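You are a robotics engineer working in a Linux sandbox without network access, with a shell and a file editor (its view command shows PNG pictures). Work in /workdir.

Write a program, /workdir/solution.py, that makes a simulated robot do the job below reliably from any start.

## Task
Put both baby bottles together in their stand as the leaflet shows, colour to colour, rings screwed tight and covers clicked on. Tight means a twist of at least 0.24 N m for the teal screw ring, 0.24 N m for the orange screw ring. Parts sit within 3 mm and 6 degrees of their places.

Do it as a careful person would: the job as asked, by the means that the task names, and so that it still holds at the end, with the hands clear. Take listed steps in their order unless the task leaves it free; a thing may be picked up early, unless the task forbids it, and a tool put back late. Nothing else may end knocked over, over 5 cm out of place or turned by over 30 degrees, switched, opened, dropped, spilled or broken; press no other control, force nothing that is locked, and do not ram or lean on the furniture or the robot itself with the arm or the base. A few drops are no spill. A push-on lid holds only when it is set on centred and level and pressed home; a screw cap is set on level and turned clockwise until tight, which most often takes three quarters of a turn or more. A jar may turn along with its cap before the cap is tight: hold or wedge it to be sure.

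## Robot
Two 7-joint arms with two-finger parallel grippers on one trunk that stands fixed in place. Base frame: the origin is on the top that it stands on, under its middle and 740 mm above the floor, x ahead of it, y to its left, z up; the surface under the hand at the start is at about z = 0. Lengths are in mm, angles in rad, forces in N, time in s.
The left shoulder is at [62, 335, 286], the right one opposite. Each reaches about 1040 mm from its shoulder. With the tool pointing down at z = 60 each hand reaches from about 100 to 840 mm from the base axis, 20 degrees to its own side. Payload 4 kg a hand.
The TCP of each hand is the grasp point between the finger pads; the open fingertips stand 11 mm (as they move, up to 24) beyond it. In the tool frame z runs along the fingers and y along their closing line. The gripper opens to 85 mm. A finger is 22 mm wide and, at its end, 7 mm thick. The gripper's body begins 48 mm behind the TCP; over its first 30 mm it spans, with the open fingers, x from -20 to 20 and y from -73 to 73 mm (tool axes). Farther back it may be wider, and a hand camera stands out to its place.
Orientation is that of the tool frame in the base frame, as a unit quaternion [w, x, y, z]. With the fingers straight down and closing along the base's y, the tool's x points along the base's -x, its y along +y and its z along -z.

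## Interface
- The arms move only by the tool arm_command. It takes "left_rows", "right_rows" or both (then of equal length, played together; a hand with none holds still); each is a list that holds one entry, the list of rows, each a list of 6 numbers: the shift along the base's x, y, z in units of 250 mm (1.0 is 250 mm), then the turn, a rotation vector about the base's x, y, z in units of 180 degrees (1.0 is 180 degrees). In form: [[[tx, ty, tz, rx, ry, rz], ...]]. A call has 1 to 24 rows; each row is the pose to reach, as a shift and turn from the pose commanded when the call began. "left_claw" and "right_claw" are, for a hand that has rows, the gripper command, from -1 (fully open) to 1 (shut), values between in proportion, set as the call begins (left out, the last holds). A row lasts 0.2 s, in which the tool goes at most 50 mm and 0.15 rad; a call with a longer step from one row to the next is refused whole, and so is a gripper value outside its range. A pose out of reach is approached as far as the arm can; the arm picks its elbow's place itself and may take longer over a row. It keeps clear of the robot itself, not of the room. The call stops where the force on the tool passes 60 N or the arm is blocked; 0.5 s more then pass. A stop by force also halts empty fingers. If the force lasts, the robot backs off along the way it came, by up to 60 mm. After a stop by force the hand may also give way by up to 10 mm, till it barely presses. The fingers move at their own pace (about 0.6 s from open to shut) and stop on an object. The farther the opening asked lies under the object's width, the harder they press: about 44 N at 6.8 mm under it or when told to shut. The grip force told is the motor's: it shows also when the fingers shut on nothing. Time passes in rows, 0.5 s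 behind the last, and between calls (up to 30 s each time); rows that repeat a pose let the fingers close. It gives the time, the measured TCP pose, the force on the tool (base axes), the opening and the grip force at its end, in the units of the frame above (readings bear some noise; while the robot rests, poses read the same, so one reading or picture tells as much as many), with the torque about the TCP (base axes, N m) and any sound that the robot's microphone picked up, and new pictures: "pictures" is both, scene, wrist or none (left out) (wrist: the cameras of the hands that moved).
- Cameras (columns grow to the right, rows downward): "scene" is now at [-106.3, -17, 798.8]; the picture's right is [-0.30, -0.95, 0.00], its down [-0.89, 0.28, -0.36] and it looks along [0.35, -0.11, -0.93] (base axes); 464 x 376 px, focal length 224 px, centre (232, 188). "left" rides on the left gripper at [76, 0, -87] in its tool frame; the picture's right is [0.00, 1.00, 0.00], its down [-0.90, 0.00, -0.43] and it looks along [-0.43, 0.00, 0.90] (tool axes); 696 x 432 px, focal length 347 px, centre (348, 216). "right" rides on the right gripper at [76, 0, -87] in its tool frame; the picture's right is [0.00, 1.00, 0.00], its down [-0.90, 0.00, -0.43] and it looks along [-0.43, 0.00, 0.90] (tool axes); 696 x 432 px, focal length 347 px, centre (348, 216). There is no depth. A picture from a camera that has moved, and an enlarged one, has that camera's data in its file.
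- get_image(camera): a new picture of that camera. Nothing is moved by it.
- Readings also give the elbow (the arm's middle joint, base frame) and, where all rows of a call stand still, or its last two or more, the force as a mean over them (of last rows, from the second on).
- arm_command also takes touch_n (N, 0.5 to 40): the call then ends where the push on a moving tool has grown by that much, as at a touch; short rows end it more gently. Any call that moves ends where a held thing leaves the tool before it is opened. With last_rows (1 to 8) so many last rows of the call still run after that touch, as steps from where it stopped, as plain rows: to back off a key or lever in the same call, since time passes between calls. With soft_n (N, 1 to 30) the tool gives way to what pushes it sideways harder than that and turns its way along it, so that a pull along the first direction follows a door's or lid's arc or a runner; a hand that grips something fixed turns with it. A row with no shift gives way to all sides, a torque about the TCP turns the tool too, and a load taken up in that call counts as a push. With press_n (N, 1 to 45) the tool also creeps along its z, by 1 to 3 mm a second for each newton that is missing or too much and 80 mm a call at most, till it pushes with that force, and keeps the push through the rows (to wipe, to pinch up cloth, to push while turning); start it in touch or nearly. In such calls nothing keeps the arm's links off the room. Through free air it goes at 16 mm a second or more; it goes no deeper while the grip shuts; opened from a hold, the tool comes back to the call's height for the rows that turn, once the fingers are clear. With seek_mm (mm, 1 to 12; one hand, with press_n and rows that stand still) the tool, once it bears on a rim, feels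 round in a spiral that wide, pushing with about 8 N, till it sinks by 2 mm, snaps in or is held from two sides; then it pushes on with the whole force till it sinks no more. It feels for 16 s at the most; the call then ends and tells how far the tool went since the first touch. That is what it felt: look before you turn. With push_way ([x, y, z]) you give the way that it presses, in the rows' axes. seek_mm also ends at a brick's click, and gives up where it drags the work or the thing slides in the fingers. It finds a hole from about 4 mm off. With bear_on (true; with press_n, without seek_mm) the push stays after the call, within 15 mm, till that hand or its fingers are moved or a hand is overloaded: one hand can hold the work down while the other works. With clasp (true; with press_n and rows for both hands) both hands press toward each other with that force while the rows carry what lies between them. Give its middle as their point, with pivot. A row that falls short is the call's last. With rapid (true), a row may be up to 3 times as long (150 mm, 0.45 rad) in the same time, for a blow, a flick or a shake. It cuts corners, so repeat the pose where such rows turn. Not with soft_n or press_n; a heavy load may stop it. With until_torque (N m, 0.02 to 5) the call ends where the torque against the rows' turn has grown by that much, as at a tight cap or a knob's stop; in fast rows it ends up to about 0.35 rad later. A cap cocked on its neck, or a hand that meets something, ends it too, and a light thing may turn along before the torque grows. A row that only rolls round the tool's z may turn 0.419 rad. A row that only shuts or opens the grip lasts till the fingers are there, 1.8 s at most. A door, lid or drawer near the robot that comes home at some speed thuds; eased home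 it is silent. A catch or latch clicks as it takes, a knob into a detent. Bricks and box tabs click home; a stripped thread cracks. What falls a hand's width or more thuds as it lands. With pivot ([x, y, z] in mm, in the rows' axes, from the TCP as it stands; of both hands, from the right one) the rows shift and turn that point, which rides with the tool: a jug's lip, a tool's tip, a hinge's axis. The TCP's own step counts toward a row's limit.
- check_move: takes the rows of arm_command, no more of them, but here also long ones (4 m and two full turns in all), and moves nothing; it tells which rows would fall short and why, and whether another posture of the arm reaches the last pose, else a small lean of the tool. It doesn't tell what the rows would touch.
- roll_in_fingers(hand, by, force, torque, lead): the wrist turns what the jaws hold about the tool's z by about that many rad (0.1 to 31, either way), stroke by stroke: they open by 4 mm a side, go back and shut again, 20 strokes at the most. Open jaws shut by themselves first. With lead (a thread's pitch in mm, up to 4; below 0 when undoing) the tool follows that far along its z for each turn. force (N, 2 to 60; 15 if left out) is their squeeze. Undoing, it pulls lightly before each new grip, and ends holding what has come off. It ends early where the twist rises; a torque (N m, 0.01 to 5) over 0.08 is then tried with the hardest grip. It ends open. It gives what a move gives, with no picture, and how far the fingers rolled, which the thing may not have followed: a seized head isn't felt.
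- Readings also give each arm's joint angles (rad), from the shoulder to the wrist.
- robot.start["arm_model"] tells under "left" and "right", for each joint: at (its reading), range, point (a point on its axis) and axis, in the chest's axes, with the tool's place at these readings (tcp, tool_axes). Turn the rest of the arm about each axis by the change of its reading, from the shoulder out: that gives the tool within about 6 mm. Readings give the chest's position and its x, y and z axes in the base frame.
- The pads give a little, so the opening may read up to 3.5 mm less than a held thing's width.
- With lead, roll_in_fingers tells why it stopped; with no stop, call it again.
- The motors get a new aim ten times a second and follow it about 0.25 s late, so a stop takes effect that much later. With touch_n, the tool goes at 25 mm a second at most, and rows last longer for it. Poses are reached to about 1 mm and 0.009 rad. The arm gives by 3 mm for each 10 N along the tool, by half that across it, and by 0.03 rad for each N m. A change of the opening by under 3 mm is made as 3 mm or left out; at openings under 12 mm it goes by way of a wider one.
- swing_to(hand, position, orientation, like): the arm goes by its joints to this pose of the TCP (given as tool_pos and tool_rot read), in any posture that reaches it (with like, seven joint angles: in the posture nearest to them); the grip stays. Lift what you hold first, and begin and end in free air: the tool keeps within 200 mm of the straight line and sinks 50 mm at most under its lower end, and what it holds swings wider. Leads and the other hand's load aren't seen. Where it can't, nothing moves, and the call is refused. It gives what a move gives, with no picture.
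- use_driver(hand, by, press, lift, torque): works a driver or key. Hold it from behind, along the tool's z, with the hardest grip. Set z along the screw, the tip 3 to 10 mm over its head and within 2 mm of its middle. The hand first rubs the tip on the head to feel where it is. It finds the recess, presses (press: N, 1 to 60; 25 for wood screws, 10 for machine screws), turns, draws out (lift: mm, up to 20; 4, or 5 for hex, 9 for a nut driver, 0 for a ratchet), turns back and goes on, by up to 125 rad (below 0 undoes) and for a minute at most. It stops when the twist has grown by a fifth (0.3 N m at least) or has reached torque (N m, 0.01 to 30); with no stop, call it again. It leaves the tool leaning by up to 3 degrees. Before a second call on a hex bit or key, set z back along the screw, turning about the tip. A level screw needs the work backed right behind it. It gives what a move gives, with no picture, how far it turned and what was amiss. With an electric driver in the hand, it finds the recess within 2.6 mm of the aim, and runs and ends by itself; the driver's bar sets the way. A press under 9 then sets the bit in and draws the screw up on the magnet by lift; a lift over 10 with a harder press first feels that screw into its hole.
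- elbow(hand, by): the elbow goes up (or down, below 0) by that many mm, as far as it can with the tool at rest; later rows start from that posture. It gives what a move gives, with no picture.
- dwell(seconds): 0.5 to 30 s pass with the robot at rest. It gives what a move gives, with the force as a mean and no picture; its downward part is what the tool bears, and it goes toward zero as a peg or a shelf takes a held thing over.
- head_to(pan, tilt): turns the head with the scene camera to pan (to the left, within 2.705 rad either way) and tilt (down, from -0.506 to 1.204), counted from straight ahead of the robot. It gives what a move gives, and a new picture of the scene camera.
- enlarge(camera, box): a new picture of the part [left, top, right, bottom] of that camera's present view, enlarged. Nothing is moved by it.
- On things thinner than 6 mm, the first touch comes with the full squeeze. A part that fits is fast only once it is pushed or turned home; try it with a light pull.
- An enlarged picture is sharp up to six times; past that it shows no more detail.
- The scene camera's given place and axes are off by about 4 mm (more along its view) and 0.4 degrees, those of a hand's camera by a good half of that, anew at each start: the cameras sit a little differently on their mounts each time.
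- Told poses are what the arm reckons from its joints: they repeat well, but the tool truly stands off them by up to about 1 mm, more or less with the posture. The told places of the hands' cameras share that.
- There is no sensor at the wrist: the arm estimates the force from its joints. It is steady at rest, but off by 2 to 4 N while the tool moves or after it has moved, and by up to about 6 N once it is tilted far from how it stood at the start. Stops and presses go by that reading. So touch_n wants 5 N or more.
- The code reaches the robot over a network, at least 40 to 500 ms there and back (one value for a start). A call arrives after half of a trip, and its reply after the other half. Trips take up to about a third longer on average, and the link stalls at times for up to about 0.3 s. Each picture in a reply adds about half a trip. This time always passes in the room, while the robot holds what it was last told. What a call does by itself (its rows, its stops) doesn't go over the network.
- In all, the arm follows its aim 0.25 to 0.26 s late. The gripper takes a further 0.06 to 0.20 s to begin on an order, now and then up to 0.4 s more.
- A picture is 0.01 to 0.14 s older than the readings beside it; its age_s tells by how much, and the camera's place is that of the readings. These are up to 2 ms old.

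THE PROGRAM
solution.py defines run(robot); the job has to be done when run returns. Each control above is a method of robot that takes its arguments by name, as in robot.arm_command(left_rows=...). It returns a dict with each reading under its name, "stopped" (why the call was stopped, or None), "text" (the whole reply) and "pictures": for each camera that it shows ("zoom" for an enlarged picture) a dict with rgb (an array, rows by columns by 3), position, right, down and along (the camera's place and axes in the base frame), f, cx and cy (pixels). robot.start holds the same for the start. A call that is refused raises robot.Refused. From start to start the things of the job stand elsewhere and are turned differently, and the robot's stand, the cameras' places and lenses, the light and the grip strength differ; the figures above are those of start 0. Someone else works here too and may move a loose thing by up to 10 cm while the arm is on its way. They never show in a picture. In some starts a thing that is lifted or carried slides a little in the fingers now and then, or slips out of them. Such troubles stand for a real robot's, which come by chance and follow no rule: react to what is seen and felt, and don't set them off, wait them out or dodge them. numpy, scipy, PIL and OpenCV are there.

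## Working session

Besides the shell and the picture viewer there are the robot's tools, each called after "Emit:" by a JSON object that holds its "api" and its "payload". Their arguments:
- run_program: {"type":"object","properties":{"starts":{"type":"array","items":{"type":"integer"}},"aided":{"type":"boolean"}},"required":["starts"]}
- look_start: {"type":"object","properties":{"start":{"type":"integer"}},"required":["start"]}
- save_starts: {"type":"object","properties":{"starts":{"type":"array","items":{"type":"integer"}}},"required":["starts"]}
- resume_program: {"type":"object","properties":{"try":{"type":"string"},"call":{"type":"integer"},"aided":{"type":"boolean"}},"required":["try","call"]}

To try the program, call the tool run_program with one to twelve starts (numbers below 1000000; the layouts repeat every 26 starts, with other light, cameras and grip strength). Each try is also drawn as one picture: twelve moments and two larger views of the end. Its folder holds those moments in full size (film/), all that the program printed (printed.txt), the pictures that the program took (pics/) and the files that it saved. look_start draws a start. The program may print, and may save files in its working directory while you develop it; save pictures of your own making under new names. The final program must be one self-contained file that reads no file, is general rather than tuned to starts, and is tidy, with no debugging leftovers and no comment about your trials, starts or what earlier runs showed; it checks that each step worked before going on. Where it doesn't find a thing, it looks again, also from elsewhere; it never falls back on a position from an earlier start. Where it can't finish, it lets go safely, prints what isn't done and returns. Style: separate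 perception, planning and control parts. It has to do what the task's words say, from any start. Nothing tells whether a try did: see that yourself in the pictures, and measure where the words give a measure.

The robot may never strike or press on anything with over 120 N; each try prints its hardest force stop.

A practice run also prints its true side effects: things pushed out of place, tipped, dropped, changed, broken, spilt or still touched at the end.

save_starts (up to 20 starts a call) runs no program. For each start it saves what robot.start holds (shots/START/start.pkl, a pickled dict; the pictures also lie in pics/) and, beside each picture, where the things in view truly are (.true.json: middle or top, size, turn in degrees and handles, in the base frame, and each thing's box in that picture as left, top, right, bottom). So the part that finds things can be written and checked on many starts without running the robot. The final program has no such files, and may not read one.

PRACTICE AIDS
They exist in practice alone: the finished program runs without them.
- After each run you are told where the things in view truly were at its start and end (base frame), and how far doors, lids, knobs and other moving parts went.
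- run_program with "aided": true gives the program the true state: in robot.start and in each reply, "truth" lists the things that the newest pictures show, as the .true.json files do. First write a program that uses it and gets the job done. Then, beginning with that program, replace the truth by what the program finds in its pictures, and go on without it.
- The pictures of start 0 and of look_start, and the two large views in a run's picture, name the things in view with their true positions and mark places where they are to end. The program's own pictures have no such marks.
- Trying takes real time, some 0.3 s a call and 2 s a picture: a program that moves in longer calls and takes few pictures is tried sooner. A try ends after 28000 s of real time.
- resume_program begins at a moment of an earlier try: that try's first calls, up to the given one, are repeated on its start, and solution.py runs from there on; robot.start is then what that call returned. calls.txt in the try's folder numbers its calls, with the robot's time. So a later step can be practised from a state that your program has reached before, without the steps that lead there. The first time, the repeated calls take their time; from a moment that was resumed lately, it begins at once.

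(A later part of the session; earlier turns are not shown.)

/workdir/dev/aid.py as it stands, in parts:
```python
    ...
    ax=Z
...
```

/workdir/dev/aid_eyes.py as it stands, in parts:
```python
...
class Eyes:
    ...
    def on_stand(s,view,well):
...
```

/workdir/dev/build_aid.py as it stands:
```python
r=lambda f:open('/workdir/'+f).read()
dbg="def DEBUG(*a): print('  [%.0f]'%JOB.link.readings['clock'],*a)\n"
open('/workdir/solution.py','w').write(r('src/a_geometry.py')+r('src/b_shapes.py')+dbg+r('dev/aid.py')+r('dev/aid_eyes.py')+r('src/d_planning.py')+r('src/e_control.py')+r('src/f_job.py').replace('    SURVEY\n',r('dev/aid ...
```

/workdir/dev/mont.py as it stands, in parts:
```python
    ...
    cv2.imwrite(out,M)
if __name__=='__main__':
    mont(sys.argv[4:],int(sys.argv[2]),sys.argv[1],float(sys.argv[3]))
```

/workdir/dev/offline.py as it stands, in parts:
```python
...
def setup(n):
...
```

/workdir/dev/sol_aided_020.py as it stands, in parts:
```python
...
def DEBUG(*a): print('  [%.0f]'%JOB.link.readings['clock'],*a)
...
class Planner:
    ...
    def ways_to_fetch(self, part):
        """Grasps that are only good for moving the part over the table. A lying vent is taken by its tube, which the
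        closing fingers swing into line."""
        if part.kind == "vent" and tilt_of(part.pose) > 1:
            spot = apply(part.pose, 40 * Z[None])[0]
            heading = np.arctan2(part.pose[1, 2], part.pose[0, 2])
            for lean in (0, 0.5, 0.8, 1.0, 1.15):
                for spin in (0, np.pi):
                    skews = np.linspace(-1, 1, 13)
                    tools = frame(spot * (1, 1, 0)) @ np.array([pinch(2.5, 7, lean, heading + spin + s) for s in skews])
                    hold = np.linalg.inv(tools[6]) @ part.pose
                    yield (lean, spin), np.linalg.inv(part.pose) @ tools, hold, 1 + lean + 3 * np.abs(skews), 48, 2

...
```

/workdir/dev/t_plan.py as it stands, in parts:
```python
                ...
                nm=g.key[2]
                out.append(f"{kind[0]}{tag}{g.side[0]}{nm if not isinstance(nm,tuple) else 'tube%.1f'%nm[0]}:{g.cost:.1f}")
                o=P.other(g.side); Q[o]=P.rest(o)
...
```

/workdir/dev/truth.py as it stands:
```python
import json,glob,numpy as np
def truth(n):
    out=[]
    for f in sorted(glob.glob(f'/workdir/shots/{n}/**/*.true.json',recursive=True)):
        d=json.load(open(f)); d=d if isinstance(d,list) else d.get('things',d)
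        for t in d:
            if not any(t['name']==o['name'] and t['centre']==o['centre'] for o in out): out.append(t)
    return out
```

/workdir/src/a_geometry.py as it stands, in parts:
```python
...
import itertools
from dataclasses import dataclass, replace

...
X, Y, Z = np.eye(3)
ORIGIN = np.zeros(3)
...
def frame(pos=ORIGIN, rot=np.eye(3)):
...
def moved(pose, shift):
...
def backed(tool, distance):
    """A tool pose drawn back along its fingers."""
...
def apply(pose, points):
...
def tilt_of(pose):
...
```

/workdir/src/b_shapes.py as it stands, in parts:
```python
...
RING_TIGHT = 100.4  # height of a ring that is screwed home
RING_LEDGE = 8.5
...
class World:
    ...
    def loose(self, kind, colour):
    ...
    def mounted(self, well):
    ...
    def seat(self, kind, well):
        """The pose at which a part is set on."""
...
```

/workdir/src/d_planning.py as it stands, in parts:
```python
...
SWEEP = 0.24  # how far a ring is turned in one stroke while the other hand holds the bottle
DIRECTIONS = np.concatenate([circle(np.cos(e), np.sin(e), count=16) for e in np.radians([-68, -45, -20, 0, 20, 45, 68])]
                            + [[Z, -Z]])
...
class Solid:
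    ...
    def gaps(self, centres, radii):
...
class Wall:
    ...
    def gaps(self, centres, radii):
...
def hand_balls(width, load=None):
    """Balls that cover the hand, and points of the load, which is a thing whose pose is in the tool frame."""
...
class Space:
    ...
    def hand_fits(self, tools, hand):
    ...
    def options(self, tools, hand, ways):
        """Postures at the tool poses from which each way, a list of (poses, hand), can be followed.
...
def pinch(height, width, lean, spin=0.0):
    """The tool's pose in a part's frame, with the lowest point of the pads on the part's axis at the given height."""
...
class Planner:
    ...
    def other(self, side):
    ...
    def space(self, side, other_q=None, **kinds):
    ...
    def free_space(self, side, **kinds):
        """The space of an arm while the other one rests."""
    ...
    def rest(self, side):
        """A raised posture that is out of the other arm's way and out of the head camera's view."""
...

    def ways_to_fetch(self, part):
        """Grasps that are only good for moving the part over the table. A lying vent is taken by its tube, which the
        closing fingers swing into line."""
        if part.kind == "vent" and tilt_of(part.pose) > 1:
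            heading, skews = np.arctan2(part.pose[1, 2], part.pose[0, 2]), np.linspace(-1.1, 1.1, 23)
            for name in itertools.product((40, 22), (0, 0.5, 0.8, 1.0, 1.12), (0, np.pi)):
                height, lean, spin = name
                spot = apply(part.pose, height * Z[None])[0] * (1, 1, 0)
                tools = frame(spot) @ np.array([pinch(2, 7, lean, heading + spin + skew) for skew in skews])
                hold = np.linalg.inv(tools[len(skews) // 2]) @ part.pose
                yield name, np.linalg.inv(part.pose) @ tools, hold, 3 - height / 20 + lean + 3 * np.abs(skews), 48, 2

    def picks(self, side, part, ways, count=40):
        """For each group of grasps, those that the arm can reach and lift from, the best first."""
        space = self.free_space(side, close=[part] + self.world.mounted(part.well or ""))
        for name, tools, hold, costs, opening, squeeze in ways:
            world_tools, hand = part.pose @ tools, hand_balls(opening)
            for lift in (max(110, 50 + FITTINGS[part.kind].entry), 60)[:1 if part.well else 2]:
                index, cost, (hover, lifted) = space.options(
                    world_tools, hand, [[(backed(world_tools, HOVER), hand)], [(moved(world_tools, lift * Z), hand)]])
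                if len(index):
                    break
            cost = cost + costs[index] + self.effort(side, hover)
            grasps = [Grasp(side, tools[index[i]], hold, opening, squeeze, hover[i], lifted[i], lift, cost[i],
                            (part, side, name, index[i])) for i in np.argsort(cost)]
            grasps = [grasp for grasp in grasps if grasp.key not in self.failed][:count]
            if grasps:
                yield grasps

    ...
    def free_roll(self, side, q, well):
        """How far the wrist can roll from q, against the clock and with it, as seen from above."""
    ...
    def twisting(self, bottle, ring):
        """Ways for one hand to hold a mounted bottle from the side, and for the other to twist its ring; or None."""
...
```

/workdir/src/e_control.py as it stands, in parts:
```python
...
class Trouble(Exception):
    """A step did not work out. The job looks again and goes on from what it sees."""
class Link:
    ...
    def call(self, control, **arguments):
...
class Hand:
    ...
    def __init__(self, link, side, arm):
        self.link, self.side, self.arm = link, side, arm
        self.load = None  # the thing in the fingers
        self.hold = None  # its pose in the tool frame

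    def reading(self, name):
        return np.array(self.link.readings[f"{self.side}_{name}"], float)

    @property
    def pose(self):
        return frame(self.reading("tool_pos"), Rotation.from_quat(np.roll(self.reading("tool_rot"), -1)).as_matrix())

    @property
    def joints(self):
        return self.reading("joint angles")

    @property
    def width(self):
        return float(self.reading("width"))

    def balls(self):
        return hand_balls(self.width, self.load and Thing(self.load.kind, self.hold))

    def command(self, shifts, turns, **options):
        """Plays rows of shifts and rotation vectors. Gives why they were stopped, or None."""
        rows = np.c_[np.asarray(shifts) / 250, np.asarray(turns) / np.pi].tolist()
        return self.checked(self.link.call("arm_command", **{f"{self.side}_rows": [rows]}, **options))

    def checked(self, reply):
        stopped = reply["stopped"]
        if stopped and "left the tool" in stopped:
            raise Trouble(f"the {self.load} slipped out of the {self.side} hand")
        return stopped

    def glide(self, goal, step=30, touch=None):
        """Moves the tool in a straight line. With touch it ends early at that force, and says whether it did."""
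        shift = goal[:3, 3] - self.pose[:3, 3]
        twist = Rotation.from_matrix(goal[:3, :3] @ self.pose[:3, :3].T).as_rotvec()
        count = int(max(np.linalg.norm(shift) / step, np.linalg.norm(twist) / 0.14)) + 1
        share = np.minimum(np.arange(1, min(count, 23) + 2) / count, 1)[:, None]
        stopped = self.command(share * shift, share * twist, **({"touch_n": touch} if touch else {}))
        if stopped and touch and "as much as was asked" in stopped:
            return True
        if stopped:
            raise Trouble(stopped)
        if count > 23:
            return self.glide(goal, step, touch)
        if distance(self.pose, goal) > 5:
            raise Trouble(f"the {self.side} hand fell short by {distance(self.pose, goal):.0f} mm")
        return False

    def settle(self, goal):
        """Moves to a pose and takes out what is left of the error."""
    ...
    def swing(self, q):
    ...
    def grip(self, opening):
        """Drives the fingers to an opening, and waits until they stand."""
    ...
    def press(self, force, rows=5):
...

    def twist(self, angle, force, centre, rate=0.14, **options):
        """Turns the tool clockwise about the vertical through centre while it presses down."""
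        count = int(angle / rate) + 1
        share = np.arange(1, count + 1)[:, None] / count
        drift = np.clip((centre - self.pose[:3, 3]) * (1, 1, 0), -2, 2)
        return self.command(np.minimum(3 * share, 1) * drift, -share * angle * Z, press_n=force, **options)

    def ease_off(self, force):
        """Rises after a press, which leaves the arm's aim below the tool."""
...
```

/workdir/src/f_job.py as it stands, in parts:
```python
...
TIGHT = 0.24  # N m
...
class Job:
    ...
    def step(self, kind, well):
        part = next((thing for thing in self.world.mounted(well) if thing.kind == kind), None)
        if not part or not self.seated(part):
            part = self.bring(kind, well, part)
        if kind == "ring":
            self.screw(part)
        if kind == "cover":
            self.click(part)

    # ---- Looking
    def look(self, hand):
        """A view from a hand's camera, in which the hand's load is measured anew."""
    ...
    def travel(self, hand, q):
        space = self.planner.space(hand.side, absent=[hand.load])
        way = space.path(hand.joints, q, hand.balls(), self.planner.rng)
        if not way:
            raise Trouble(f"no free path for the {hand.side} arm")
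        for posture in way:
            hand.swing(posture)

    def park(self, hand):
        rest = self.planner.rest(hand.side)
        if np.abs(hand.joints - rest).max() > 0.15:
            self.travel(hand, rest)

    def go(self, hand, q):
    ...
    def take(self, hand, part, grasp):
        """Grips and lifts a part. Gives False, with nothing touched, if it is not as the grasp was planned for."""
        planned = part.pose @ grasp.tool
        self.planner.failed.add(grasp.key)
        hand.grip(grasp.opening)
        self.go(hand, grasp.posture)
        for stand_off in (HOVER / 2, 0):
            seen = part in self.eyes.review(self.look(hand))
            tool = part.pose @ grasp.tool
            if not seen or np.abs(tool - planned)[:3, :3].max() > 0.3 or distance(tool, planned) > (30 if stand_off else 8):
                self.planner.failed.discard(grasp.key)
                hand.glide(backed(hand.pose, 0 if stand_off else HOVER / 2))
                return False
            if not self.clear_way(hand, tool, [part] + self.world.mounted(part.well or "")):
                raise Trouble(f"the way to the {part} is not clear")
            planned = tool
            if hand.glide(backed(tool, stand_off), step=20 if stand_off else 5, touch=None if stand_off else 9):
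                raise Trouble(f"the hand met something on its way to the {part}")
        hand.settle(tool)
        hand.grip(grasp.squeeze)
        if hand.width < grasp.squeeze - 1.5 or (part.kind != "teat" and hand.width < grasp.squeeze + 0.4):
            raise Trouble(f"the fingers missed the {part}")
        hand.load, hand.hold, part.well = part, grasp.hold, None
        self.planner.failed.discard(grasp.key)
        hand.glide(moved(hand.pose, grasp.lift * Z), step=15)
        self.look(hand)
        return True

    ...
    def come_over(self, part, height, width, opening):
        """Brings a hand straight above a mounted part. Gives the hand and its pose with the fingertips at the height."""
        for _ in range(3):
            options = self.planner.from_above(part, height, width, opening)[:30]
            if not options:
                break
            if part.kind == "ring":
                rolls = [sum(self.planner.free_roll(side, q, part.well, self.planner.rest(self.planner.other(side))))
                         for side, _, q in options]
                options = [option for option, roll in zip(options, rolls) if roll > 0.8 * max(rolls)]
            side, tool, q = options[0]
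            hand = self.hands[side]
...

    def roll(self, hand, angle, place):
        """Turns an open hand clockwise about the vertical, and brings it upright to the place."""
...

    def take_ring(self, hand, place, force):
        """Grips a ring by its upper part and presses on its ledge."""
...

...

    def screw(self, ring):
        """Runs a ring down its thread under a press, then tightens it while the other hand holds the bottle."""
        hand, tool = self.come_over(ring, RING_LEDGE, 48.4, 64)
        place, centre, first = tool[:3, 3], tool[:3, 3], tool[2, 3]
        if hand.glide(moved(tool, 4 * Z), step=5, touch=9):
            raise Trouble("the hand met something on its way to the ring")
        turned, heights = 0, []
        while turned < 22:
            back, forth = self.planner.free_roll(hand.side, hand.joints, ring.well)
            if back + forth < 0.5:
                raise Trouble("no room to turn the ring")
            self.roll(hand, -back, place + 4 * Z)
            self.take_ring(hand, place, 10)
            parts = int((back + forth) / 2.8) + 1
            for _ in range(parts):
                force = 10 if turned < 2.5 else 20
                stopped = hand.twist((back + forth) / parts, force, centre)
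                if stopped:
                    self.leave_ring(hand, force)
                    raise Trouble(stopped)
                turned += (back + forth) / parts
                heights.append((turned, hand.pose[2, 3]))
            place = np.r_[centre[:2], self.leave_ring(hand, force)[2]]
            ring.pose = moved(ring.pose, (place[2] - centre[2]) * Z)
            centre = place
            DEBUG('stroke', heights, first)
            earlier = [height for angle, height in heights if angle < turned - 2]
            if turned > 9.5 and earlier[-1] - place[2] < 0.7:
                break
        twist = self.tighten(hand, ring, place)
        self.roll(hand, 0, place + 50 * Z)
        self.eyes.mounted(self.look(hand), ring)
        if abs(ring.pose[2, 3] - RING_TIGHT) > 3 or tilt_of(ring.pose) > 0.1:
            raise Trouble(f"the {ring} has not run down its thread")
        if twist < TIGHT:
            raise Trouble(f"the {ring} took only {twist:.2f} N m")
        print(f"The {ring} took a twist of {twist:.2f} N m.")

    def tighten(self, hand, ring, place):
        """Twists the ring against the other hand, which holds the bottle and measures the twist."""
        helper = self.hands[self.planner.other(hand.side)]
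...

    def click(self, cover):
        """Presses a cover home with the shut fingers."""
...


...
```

```bash
cd /workdir; cat > dev/t.py <<'EOF'
exec(open('/workdir/dev/offline.py').read())
st,arms,w,Q,P=setup(8)
for s in arms: Q[s]=P.rest(s)
for col in COLOURS:
    b=w.loose('bottle',col)[0]; b.pose=w.seat('bottle',col); b.well=col
part=w.all('vent')[0]
heading=np.arctan2(part.pose[1, 2], part.pose[0, 2]); skews=np.linspace(-1.2,1.2,25)
side='left'; sp=P.free_space(side,close=[part]); A=arms[side]
for h,op,lean,spin in itertools.product((10,20,30,40,50,60),(24,32,40,48,60,85),(0.9,1.0,1.1,1.2),(0,)):
    spot=apply(part.pose,h*Z[None])[0]*(1,1,0)
    T=frame(spot)@np.array([pinch(2,7,lean,heading+spin+s) for s in skews]); hand=hand_balls(op)
    d=np.linalg.norm(T[:,:3,3]-A.hand*T[:,:3,2]-A.shoulder,axis=1)
    ok=sp.hand_fits(T,hand)
    if (ok&(d<740)).any():
        i=np.flatnonzero(ok)[d[ok].argmin()]
        print(h,op,lean,'skew %.1f d %.0f'%(skews[i],d[i]),len(sp.options(T,hand,[[]])[0]),len(sp.options(T,hand,[[(backed(T,70),hand)],[(moved(T,60*Z),hand)]])[0]))
EOF
OMP_NUM_THREADS=1 python3 dev/t.py
```

```text
10 24 1.0 skew 0.9 d 729 8 0
10 32 1.0 skew 0.9 d 729 8 0
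10 40 1.0 skew 0.9 d 729 16 0
10 48 1.0 skew 1.0 d 729 8 0
10 60 1.0 skew 1.1 d 734 0 0
10 60 1.1 skew 0.6 d 739 0 0
10 85 1.0 skew 0.7 d 739 0 0
20 32 0.9 skew 0.9 d 740 0 0
20 40 0.9 skew 1.0 d 740 0 0
40 85 1.0 skew 0.6 d 735 0 0
40 85 1.1 skew 0.6 d 725 9 9
50 85 0.9 skew 0.9 d 723 19 17
50 85 1.0 skew 0.8 d 711 28 18
50 85 1.1 skew 0.8 d 700 29 25
60 60 1.0 skew 0.6 d 727 10 10
60 60 1.1 skew 0.6 d 717 9 9
60 85 0.9 skew 1.0 d 717 54 43
60 85 1.0 skew 1.0 d 701 67 56
60 85 1.1 skew 1.0 d 688 68 60
```

```bash
cd /workdir; python3 - <<'EOF'
p='/workdir/src/d_planning.py'; s=open(p).read()
i=s.index('    def ways_to_fetch(self'); j=s.index('    def picks(self')
s=s[:i]+'''    def ways_to_fetch(self, part):
        """Grasps that are only good for moving a lying vent over the table: by its tube, or else across its flange."""
        if part.kind == "vent" and tilt_of(part.pose) > 1:
            heading, skews = np.arctan2(part.pose[1, 2], part.pose[0, 2]), np.linspace(-0.7, 0.7, 15)
            for name in itertools.product(("tube", "flange"), (0, 0.5, 0.8, 1.0, 1.12), (0, np.pi)):
                spot, lean, spin = name
                if spot == "flange" or spin or lean < 0.6:
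                    out, height, width, opening, cost = (40, 2, 7, 48, 1) if spot == "tube" else (92, 10, 38, 64, 3)
                    place = apply(part.pose, out * Z[None])[0] * (1, 1, 0)
                    tools = frame(place) @ np.array([pinch(height, width, lean, heading + spin + skew) for skew in skews])
                    hold = np.linalg.inv(tools[len(skews) // 2]) @ part.pose
                    yield name, np.linalg.inv(part.pose) @ tools, hold, cost + lean + 4 * np.abs(skews), opening, 2

'''+s[j:]
open(p,'w').write(s)
EOF
sed -i "s/nm if not isinstance(nm,tuple) else 'tube%.1f'%nm\[0\]/nm if not isinstance(nm,tuple) else '%s%.1f s%d k%d'%(*nm,g.key[3]-7)/" dev/t_plan.py
export OMP_NUM_THREADS=1; python3 dev/t_plan.py $(seq 0 12) > /tmp/a.txt & python3 dev/t_plan.py $(seq 13 25) > /tmp/b.txt; wait; cat /tmp/a.txt /tmp/b.txt
```

```text
0 14s bl0:1.5/3 bl0:0.5/1 vRrtube0.0 s0 k0:1.4/3 vent missing tl0.3:3.4/2 tl0:1.7/1 rl0.3:1.4/1 rl0.3:1.4/2 cl0:1.6/3 cl0:1.9/2
1 13s br0:1.4/2 br0.6:2.1/1 vl-0.7:5.0/2 vl-0.7:3.6/2 tl0:1.6/2 tl0:1.5/2 rl0:0.6/2 rr0.3:2.1/2 cr0:1.2/2 cr0:1.3/2
2 21s br0:1.9/2 br0.6:2.6/3 vr-0.7:5.3/3 vRrtube0.0 s3 k0:1.7/3 tr0:1.7/2 tr0:1.5/2 rr0.3:2.2/2 rr0.6:3.2/2 cr0:1.6/2 cr0.3:1.9/2
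3 15s br0:2.1/2 br0:0.5/1 vr-0.7:3.4/1 vr-0.7:3.3/1 tr0.3:2.7/1 tr0.3:3.3/2 rr0.3:1.7/2 rr0.95:4.5/1 cr0.3:2.1/2 cr0:1.2/2
4 20s br0:1.7/2 br0:0.6/1 vr-0.7:4.3/3 vRrtube0.5 s3 k0:2.3/2 tr0:1.8/2 tr0.3:2.3/1 rr-0.3:2.1/2 rr0.8:3.7/2 cr-0.3:3.1/3 cr0:1.3/2
5 11s bl0:1.7/3 bl0.3:1.4/2 vl-0.7:3.7/2 vRrtube0.0 s0 k0:1.4/2 tr0:1.4/1 tr0.3:2.5/1 rr0:0.9/1 rr0.3:1.4/1 cr0:1.7/1 cr0:1.3/1
6 11s bl0:1.6/2 bl0:0.8/1 vRltube0.8 s3 k0:2.7/1 vl-0.7:3.6/2 tr0:2.4/2 tl0:2.6/2 rl0:0.8/2 rl0:0.5/2 cl0.3:1.8/1 cl0.3:2.4/2
7 8s bl0.3:2.8/1 bl0:0.8/1 vl-0.7:4.0/2 vl-0.9:5.5/4 tl0:1.8/2 tl0:1.5/1 rl0:0.6/1 rl0:0.6/1 cl0.3:1.9/2 cr0:2.1/2
8 13s br0.3:2.3/1 br0.3:1.2/1 vRlflange1.1 s0 k6:7.4/1 vl-0.7:3.6/2 tr0.3:3.4/1 tl0:2.4/2 rl0:0.5/1 rl0:0.7/1 cl0:1.4/2 cl0:2.1/2
9 11s bl0.6:3.8/1 bl0:0.7/1 vl-0.9:5.6/2 vr-0.7:4.2/2 tr0.3:2.5/2 tl0:2.7/2 rl0.3:1.3/2 rl0.3:1.5/2 cl0.3:1.9/2 cl0:1.7/2
10 13s br0:1.8/2 br0.3:1.2/1 vr-0.9:4.3/1 vr-0.7:3.5/2 tr0:1.4/1 tr0.3:2.3/1 rr0:0.5/1 rr0.3:1.4/1 cl0.3:2.7/2 cl0.3:1.8/2
11 17s br0.3:2.0/2 bl0.3:2.2/1 vr-0.7:4.3/2 vRltube0.5 s3 k0:1.9/1 tl0.3:2.5/3 tl0:1.9/1 rl0.3:1.4/1 rr0:1.6/2 cr0.3:2.0/2 cr0.8:3.9/2
12 19s br0:1.5/2 br0.3:1.3/1 vr-0.7:4.9/1 vRrflange1.1 s0 k-7:7.8/3 tr0:2.0/2 tr0:1.5/1 rr-0.3:2.1/2 rr0.3:1.4/2 cr0:1.3/1 cr0:1.4/1
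13 15s bl0.3:2.1/2 bl0:0.6/1 vl-0.9:6.0/1 vr-0.9:6.0/3 tl0.3:3.1/2 tl0.3:2.8/1 rl0.6:2.4/2 rl0.3:1.7/2 cl0.3:1.9/1 cl0.6:3.3/2
14 16s br0:1.5/2 br0.3:1.7/1 vr-0.7:4.2/3 vr-0.9:5.1/4 tr0.3:2.6/2 tr0:1.6/2 rr0:1.0/2 rr0.3:1.5/2 cr0:1.5/2 cr0.3:2.4/2
15 24s br0:1.7/2 br0:0.9/1 vl-0.7:4.8/3 vr-0.55:7.6/3 tr0:2.1/2 tr0.3:3.7/1 rr0.3:1.8/1 rr0:1.4/2 cr0:1.4/2 cr0:2.0/1
16 18s br0:1.6/2 br0:0.5/1 vr-0.7:6.5/3 vr-0.7:4.0/3 tr0:1.7/2 tr0:1.4/1 rr0:1.1/2 rr0.3:1.7/2 cr0:1.6/1 cr0.3:1.9/2
17 17s br0:1.7/2 br0:0.6/1 vl-0.7:5.1/2 vr-0.9:5.7/2 tl0.3:3.3/2 tr0:2.4/2 rr0:0.6/2 rr0.3:1.2/2 cr0:1.0/1 cr0.3:1.8/1
18 11s bl0.3:2.1/2 bl0:0.6/1 vr-0.9:7.2/2 vr-0.9:8.5/4 tr0:2.3/2 tr0:1.7/2 rr0.3:1.9/2 rr0.3:1.8/2 cr0:1.1/1 cr0.6:3.1/1
19 9s bl0.3:2.2/2 bl0:0.6/1 vl-0.7:4.1/2 vl-0.7:4.3/2 tl0:1.6/2 tl0:1.6/2 rl0.6:2.2/1 rl0:0.9/2 cl0.3:1.9/2 cl0.6:4.7/3
20 15s bl0:1.4/2 bl0:0.9/1 vRrtube0.0 s3 k0:1.8/2 vr-0.7:3.9/2 tr0:1.7/1 tl0:2.8/3 rl0:1.3/2 rl0:1.2/1 cl1.1:6.3/2 cr0.3:2.7/2
21 15s bl0:1.5/2 bl-0.3:2.2/1 vl-0.9:6.4/2 vl-0.7:4.5/5 tr0:2.6/2 tr0.3:2.1/1 rl0:1.8/2 rr0:1.6/2 cl0:2.3/2 cr0:2.3/2
22 15s bl0:1.8/2 bl0.3:1.3/1 vr-0.9:10.2/2 vRrtube0.0 s3 k0:1.6/1 tr0:1.8/1 tr0.8:5.2/2 rr0:0.8/2 rr0.3:1.1/2 cr0:1.8/2 cr0.3:2.0/2
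23 11s bl0:1.6/2 bl0.8:3.9/1 vl-0.7:3.7/1 vent missing tl0:1.6/2 tl0:1.3/1 rl0:0.6/2 rl0:0.8/2 cl0.3:2.2/2 cl0.3:2.2/2
24 16s bl0:1.6/2 bl0:0.5/1 vl-0.7:3.3/1 vr-0.9:6.6/3 tl0:2.4/2 tr0:2.7/2 rr0:1.2/2 rr0.3:1.1/3 cl0.3:2.8/2 cl0.3:2.1/2
25 22s bl0:1.9/2 bl0.6:3.6/3 vl-0.7:3.9/2 vRltube0.0 s3 k0:1.5/2 tl0.3:2.7/2 tl0:2.0/1 rl0.3:1.9/2 rl0:1.0/2 cl0:2.2/2 cl0:1.3/1
```

```bash
cd /workdir; python3 - <<'EOF'
p='/workdir/src/d_planning.py'; s=open(p).read()
s=s.replace('''            heading, skews = np.arctan2(part.pose[1, 2], part.pose[0, 2]), np.linspace(-0.7, 0.7, 15)
''','''            heading = np.arctan2(part.pose[1, 2], part.pose[0, 2])
''').replace('''                    out, height, width, opening, cost = (40, 2, 7, 48, 1) if spot == "tube" else (92, 10, 38, 64, 3)
                    place = apply(part.pose, out * Z[None])[0] * (1, 1, 0)
''','''                    out, height, width, opening, most, cost = FETCHES[spot]
                    place, skews = apply(part.pose, out * Z[None])[0] * (1, 1, 0), np.linspace(-most, most, 15)
''').replace('itertools.product(("tube", "flange"),','itertools.product(FETCHES,')
s=s.replace('''DIRECTIONS = np.conc''','''# Holds on a lying vent: how far from its tip, height of the fingers, width, opening, greatest skew, cost
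FETCHES = {"tube": (40, 2, 7, 48, 1.0, 1), "flange": (92, 10, 38, 64, 0.7, 4)}
DIRECTIONS = np.conc''')
open(p,'w').write(s)

p='/workdir/src/e_control.py'; s=open(p).read()
i=s.index('    def command(self'); j=s.index('    def glide(self')
s=s[:i]+'''    def command(self, shifts, turns, **options):
        """Plays rows of shifts and rotation vectors. Gives why they were stopped, or None."""
        rows = np.c_[np.asarray(shifts) / 250, np.asarray(turns) / np.pi].tolist()
        return self.checked(self.link.call("arm_command", **{f"{self.side}_rows": [rows]}, **options))

    def checked(self, reply):
        stopped = reply["stopped"]
        if stopped and self.load and "left the tool" in stopped:
            raise Trouble(f"the {self.load} slipped out of the {self.side} hand")
        return stopped

'''+s[j:]
s=s.replace('''    def twist(self, angle, force, centre, rate=0.14, **options):
        """Turns the tool clockwise about the vertical through centre while it presses down."""
        count = int(angle / rate) + 1
        share = np.arange(1, count + 1)[:, None] / count
        drift = np.clip((centre - self.pose[:3, 3]) * (1, 1, 0), -2, 2)
        return self.command(np.minimum(3 * share, 1) * drift, -share * angle * Z, press_n=force, **options)
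''','''    def screw(self, angle, force, centre):
        """Turns the tool clockwise about the vertical through centre while it presses down."""
        count = int(angle / 0.14) + 1
        share = np.arange(1, count + 1)[:, None] / count
        drift = np.clip((centre - self.pose[:3, 3]) * (1, 1, 0), -2, 2)
        return self.command(np.minimum(3 * share, 1) * drift, -share * angle * Z, press_n=force)

    def twist(self, angle, centre):
        """Turns the tool clockwise by a small angle about the vertical through centre."""
        return self.command([ORIGIN], [-angle * Z], pivot=((centre - self.pose[:3, 3]) * (1, 1, 0)).tolist())

    def torque(self, count):
        """The mean of some readings at rest of the clockwise torque on the tool, as seen from above."""
        return -np.mean([self.link.call("dwell", seconds=0.5)[f"{self.side}_torque"][2] for _ in range(count)])
''')
s=s.replace('''    def balls(self):''','''    @property
    def grips(self):
        return self.reading("grip_force") > 1.5 and self.width > 3

    def balls(self):''')
open(p,'w').write(s)

p='/workdir/src/f_job.py'; s=open(p).read()
s=s.replace('''        if hand.width < grasp.squeeze - 1.5 or (part.kind != "teat" and hand.width < grasp.squeeze + 0.4):
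''','''        if not hand.grips:
''')
s=s.replace('''        if kind == "ring":
            self.screw(part)
''','''        if kind == "ring":
            if part.pose[2, 3] > RING_TIGHT + 2:
                self.screw(part)
            self.tighten(part)
''')
s=s.replace('''                rolls = [sum(self.planner.free_roll(side, q, part.well, self.planner.rest(self.planner.other(side))))
                         for side, _, q in options]
''','''                rolls = [sum(self.planner.free_roll(side, q, part.well)) for side, _, q in options]
''')
i=s.index('    def take_ring(self'); j=s.index('    def click(self')
s=s[:i]+'''    def screw(self, ring):
        """Runs a ring down its thread, stroke by stroke, with the fingertips pressing on its ledge."""
        hand, tool = self.come_over(ring, RING_LEDGE, 48.4, 64)
        if hand.glide(moved(tool, 4 * Z), step=5, touch=9):
            raise Trouble("the hand met something on its way to the ring")
        place, tight = tool[:3, 3], tool[2, 3] + RING_TIGHT - ring.pose[2, 3]
        record = [(0.0, place[2])]  # the angle turned and the tool's height

        def home():
            turned, height = record[-1]
            earlier = [before for angle, before in record[1:] if angle < turned - 1.6]
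            return turned > 18 or (earlier and earlier[-1] - height < 0.5 and height < tight + 1.5)

        while not home():
            back, forth = self.planner.free_roll(hand.side, hand.joints, ring.well)
            if back + forth < 0.5:
                raise Trouble("no room to turn the ring")
            self.roll(hand, -back, place + 4 * Z)
            self.roll(hand, 0, place + 1.5 * Z)
            hand.grip(0)
            if not 44 < hand.width < 56:
                raise Trouble("the fingers missed the ring")
            stopped, count = hand.press(10), int(back + forth) + 1
            for _ in range(count):
                if not stopped and not home():
                    stopped = hand.screw((back + forth) / count, 10 if record[-1][0] < 2.5 else 20, place)
                    record.append((record[-1][0] + (back + forth) / count, hand.pose[2, 3]))
            place = np.r_[place[:2], hand.pose[2, 3]]
            hand.grip(62)
            hand.ease_off(20)
            DEBUG('stroke', np.round(record, 1).tolist(), tight)
            if stopped:
                raise Trouble(stopped)
        self.roll(hand, 0, place + 50 * Z)
        ring.pose = moved(ring.pose, (place[2] - tool[2, 3]) * Z)
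        self.eyes.mounted(self.look(hand), ring)
        if abs(ring.pose[2, 3] - RING_TIGHT) > 2.5 or tilt_of(ring.pose) > 0.1:
            raise Trouble(f"the {ring} has not run down its thread")

    @contextmanager
    def around(self, reach, thing):
        """Has a hand stand open round a mounted thing, and takes it out again afterwards."""
        hand, before = self.hands[reach.side], thing.pose[:3, 3]
        hand.grip(70)
        self.travel(hand, reach.outside)
        if not self.eyes.on_stand(self.look(hand), thing.well) or np.linalg.norm(thing.pose[:3, 3] - before) > 10:
            raise Trouble("the stand has been moved")
        far, near, tool = moved(np.array(reach.poses), (thing.pose[:3, 3] - before) * (1, 1, 0))
        try:
            hand.glide(near, step=20)
            if hand.glide(tool, step=5, touch=9):
                raise Trouble(f"the hand met something on its way to the {thing}")
            hand.settle(tool)
            yield hand
        finally:
            hand.grip(70)
            hand.glide(near, step=15)
            hand.glide(far)
            self.park(hand)

    def tighten(self, ring):
        """Twists a ring while the other hand holds the bottle and measures the twist."""
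        bottle = self.world.mounted(ring.well)[0]
        reaches = self.planner.twisting(bottle, ring)
        if not reaches:
            raise Trouble(f"no way to hold the {bottle} and twist its ring")
        self.park(self.hands[reaches[1].side])
        with self.around(reaches[0], bottle) as holder:
            holder.grip(30)
            with self.around(reaches[1], ring) as turner:
                start, idle, most = turner.pose, holder.torque(5), 0
                for _ in range(12):
                    turner.grip(0)
                    if not (holder.grips and turner.grips):
                        raise Trouble(f"the hands missed the {bottle} or its ring")
                    for _ in range(4):
                        if most < 2 * TIGHT and not turner.twist(SWEEP / 4, ring.pose[:3, 3]):
                            most = max(most, holder.torque(3) - idle)
                            DEBUG('twist', round(most, 2), idle, holder.reading('torque'), turner.reading('torque'), holder.reading('ft_force'), holder.reading('grip_force'), turner.reading('grip_force'), holder.width, turner.width)
                    if most > 1.4 * TIGHT:
                        print(f"The {ring} took a twist of {most:.2f} N m.")
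                        return
                    turner.grip(66)
                    turner.settle(start)
        raise Trouble(f"the {ring} took only {most:.2f} N m")

'''+s[j:]
s=s.replace('''        for posture in way:
            hand.swing(posture)
''','''        for posture in way:
            try:
                hand.swing(posture)
            except Trouble:
                g = space.gaps(np.linspace(hand.joints, posture, 9), hand.balls())
                DEBUG('SWING', hand.side, hand.joints.tolist(), posture.round(3).tolist(), self.hands[self.planner.other(hand.side)].joints.tolist(), g[:, -21:].min(axis=1).round(), g[:, 1:5].min(axis=1).round())
                raise
''')
open(p,'w').write(s)
p='/workdir/src/a_geometry.py'; s=open(p).read()
s=s.replace('from dataclasses import','from contextlib import contextmanager\nfrom dataclasses import'); open(p,'w').write(s)
EOF
python3 dev/build_aid.py; python3 -c "import ast;ast.parse(open('/workdir/solution.py').read())"
```

```text
(no output)
```

Emit:
{"api": "run_program", "payload": {"starts": [8,3], "aided": true}}

```text
start 8: the program ran to its end; ended at 248 s after 161 calls; force stops 0; side effects: none; picture: runs/023_start8/film.png
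truly, at the start (base frame, mm): bottle stand middle [537.0, 125.0, 17.0], turned 17.0 degrees; teal star bottle middle [695.0, 9.0, 53.0], turned -133.0 degrees; vent tube middle [982.0, 25.0, 12.0], turned -164.0 degrees; bottle teat middle [820.0, -127.0, 18.0], turned -142.0 degrees; orange star bottle middle [387.0, 175.0, 53.0], turned 114.0 degrees; vent tube middle [251.0, 175.0, 12.0], turned 123.0 degrees; bottle teat middle [378.0, -36.0, 18.0], turned 48.0 degrees; teal screw ring middle [484.0, -65.0, 10.0], turned 5.0 degrees; teal bottle cover middle [692.0, 127.0, 24.0], turned 108.0 degrees; orange screw ring middle [273.0, -38.0, 10.0], turned -154.0 degrees; orange bottle cover middle [288.0, 49.0, 24.0], turned -64.0 degrees; bottle leaflet middle [492.0, -283.0, 133.0], turned -171.0 degrees; tube holder middle [140.0, 25.0, 33.0], turned 90.0 degrees
truly, at the end (base frame, mm): bottle stand middle [537.0, 125.0, 17.0], turned 17.0 degrees; teal star bottle middle [492.0, 111.0, 61.0], turned -105.0 degrees; vent tube middle [1007.0, -3.0, 12.0], turned -44.0 degrees; bottle teat middle [820.0, -127.0, 18.0], turned -142.0 degrees; orange star bottle middle [583.0, 138.0, 61.0], turned 84.0 degrees; vent tube middle [493.0, 110.0, 75.0], turned 93.0 degrees; bottle teat middle [378.0, -36.0, 18.0], turned 48.0 degrees; teal screw ring middle [484.0, -65.0, 10.0], turned 5.0 degrees; teal bottle cover middle [692.0, 127.0, 24.0], turned 108.0 degrees; orange screw ring middle [273.0, -38.0, 10.0], turned -154.0 degrees; orange bottle cover middle [288.0, 49.0, 24.0], turned -64.0 degrees
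  [19] NEW {'name': 'tube holder', 'centre': [860.0, 25.0, 33.0], 'size': [60.0, 60.0, 66.0], 'yaw': 90.0, 'tilt': 0, 'foot_top_z': [0.0, 66.0]}
  [44] mounted teal bottle [491.0, 111.0, 61.0] 0 -103.0 [-103.0]
46 s: the bottle of the teal bottle is in place
  [77] mounted orange bottle [583.0, 138.0, 61.0] 0 84.0 [84.0]
78 s: the bottle of the orange bottle is in place
  [101] inhand vent [3.3 4.3 2.9] 80 80
  [107] inhand vent [-0.  -2.2  6.5] 6 0
110 s: the vent slipped out of the left hand
110 s: the vent is no longer in the left hand
135 s: the vent slipped out of the left hand
137 s: the vent is no longer in the left hand
  [140] NEW {'name': 'vent tube', 'centre': [1007.0, -3.0, 12.0], 'size': [38.0, 38.0, 106.0], 'yaw': -44.0, 'tilt': 80, 'foot_top_z': [-19.0, 43.0]}
170 s: the fingers missed the vent
190 s: the fingers missed the vent
214 s: the fingers missed the vent
236 s: the fingers missed the vent
Giving up: the vent of the teal bottle would not go in place
Not done: vent of the teal bottle, vent of the orange bottle, teat of the teal bottle, teat of the orange bottle, ring of the teal bottle, ring of the orange bottle, cover of the teal bottle, cover of the orange bottle

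start 3: the program ran to its end; ended at 159 s after 145 calls; force stops 0; side effects: none; picture: runs/023_start3/film.png
truly, at the start (base frame, mm): bottle stand middle [610.0, -57.0, 17.0], turned 176.0 degrees; teal star bottle middle [482.0, -317.0, 53.0], turned 173.0 degrees; vent tube middle [337.0, -57.0, 12.0], turned 32.0 degrees; bottle teat middle [305.0, -182.0, 18.0], turned 45.0 degrees; orange star bottle middle [594.0, -171.0, 53.0], turned -109.0 degrees; vent tube middle [720.0, -227.0, 12.0], turned -31.0 degrees; bottle teat middle [821.0, -108.0, 18.0], turned -100.0 degrees; teal screw ring middle [493.0, -195.0, 10.0], turned -31.0 degrees; teal bottle cover middle [444.0, 32.0, 24.0], turned 173.0 degrees; orange screw ring middle [1001.0, -168.0, 10.0], turned 48.0 degrees; orange bottle cover middle [599.0, 51.0, 24.0], turned 17.0 degrees; bottle leaflet middle [721.0, 231.0, 133.0], turned 3.0 degrees; tube holder middle [240.0, -25.0, 33.0], turned -90.0 degrees
truly, at the end (base frame, mm): bottle stand middle [610.0, -57.0, 17.0], turned 176.0 degrees; teal star bottle middle [658.0, -61.0, 61.0], turned 148.0 degrees; vent tube middle [337.0, -57.0, 12.0], turned 32.0 degrees; bottle teat middle [305.0, -182.0, 18.0], turned 45.0 degrees; orange star bottle middle [595.0, -268.0, 53.0], turned -108.0 degrees; vent tube middle [720.0, -227.0, 12.0], turned -31.0 degrees; bottle teat middle [821.0, -108.0, 18.0], turned -100.0 degrees; teal screw ring middle [493.0, -195.0, 10.0], turned -31.0 degrees; teal bottle cover middle [444.0, 32.0, 24.0], turned 173.0 degrees; orange screw ring middle [1001.0, -168.0, 10.0], turned 48.0 degrees; orange bottle cover middle [599.0, 51.0, 24.0], turned 17.0 degrees
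  [44] mounted teal bottle [658.0, -61.0, 61.0] 0 148.0 [148.0]
45 s: the bottle of the teal bottle is in place
  [50] NEW {'name': 'tube holder', 'centre': [960.0, -25.0, 33.0], 'size': [60.0, 60.0, 66.0], 'yaw': -90.0, 'tilt': 0, 'foot_top_z': [0.0, 66.0]}
63 s: the bottle has not reached its place yet
80 s: the bottle has not reached its place yet
98 s: the bottle has not reached its place yet
117 s: the bottle has not reached its place yet
135 s: the bottle has not reached its place yet
154 s: the bottle has not reached its place yet
Giving up: the bottle of the orange bottle would not go in place
Not done: bottle of the orange bottle, vent of the teal bottle, vent of the orange bottle, teat of the teal bottle, teat of the orange bottle, ring of the teal bottle, ring of the orange bottle, cover of the teal bottle, cover of the orange bottle
```

```bash
cd /workdir; cat > dev/views.py <<'EOF'
import sys,pickle,glob,cv2,numpy as np
def load(f):
    d=pickle.load(open(f,'rb')); d['rgb']=cv2.imdecode(d['png'],1); return d
if __name__=='__main__':
    run=sys.argv[1]; fs=sorted(glob.glob(f'/workdir/runs/{run}/view*.pkl'))
    if len(sys.argv)==2:
        for f in fs:
            d=pickle.load(open(f,'rb')); print(f[-7:-4],d['clock'],d['where'],d.get('side'),d.get('width'),d.get('load'),d['tool'][:3,3].round() if 'tool' in d else '')
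    else:
        cols=int(sys.argv[2]); sc=float(sys.argv[3]); ims=[]
        for k in sys.argv[4:]:
            d=load(fs[int(k)]); im=cv2.resize(d['rgb'][...,::-1],None,fx=sc,fy=sc,interpolation=cv2.INTER_AREA); cv2.putText(im,f"{k} {d['where']} {d['clock']}",(3,14),0,0.5,(0,255,255),1); ims.append(im)
        h=max(i.shape[0] for i in ims); w=max(i.shape[1] for i in ims); M=np.zeros((-(-len(ims)//cols)*h,cols*w,3),np.uint8)
        for k,i in enumerate(ims): r,c=divmod(k,cols); M[r*h:r*h+i.shape[0],c*w:c*w+i.shape[1]]=i
        cv2.imwrite('/workdir/view/v.png',M)
EOF
python3 dev/views.py 023_start8 | sed -n 28,60p; python3 dev/views.py 023_start8 3 0.8 29 30 31 32 33 34 35 36 37 38 39 40
```

```text
027 89.4 take left 36.7 None [341. 234.  85.]
028 90.8 take left 36.7 None [322. 222.  57.]
029 101.2 take left 15.6 ('vent', None) [304. 209. 175.]
030 107.2 mount left 15.2 ('vent', None) [441.  89. 298.]
031 109.5 attempt left 12.8 ('vent', None) [485. 108. 246.]
032 126.3 take left 64.9 None [912. 111.  58.]
033 127.8 take left 64.9 None [937.  90.  44.]
034 136.7 attempt left 1.5 ('vent', None) [961.  70. 166.]
035 140.2 find left 17.6 None [960.  69. 236.]
036 160.4 take right 64.5 None [915. -59.  67.]
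037 161.8 take right 64.5 None [942. -47.  49.]
038 182.1 take right 64.5 None [912. -51.  67.]
039 183.7 take right 64.5 None [942. -44.  49.]
040 206.6 take right 64.5 None [907. -54.  58.]
041 208.0 take right 64.5 None [938. -44.  44.]
042 228.0 take right 64.9 None [906. -46.  58.]
043 229.5 take right 64.9 None [936. -40.  44.]
```

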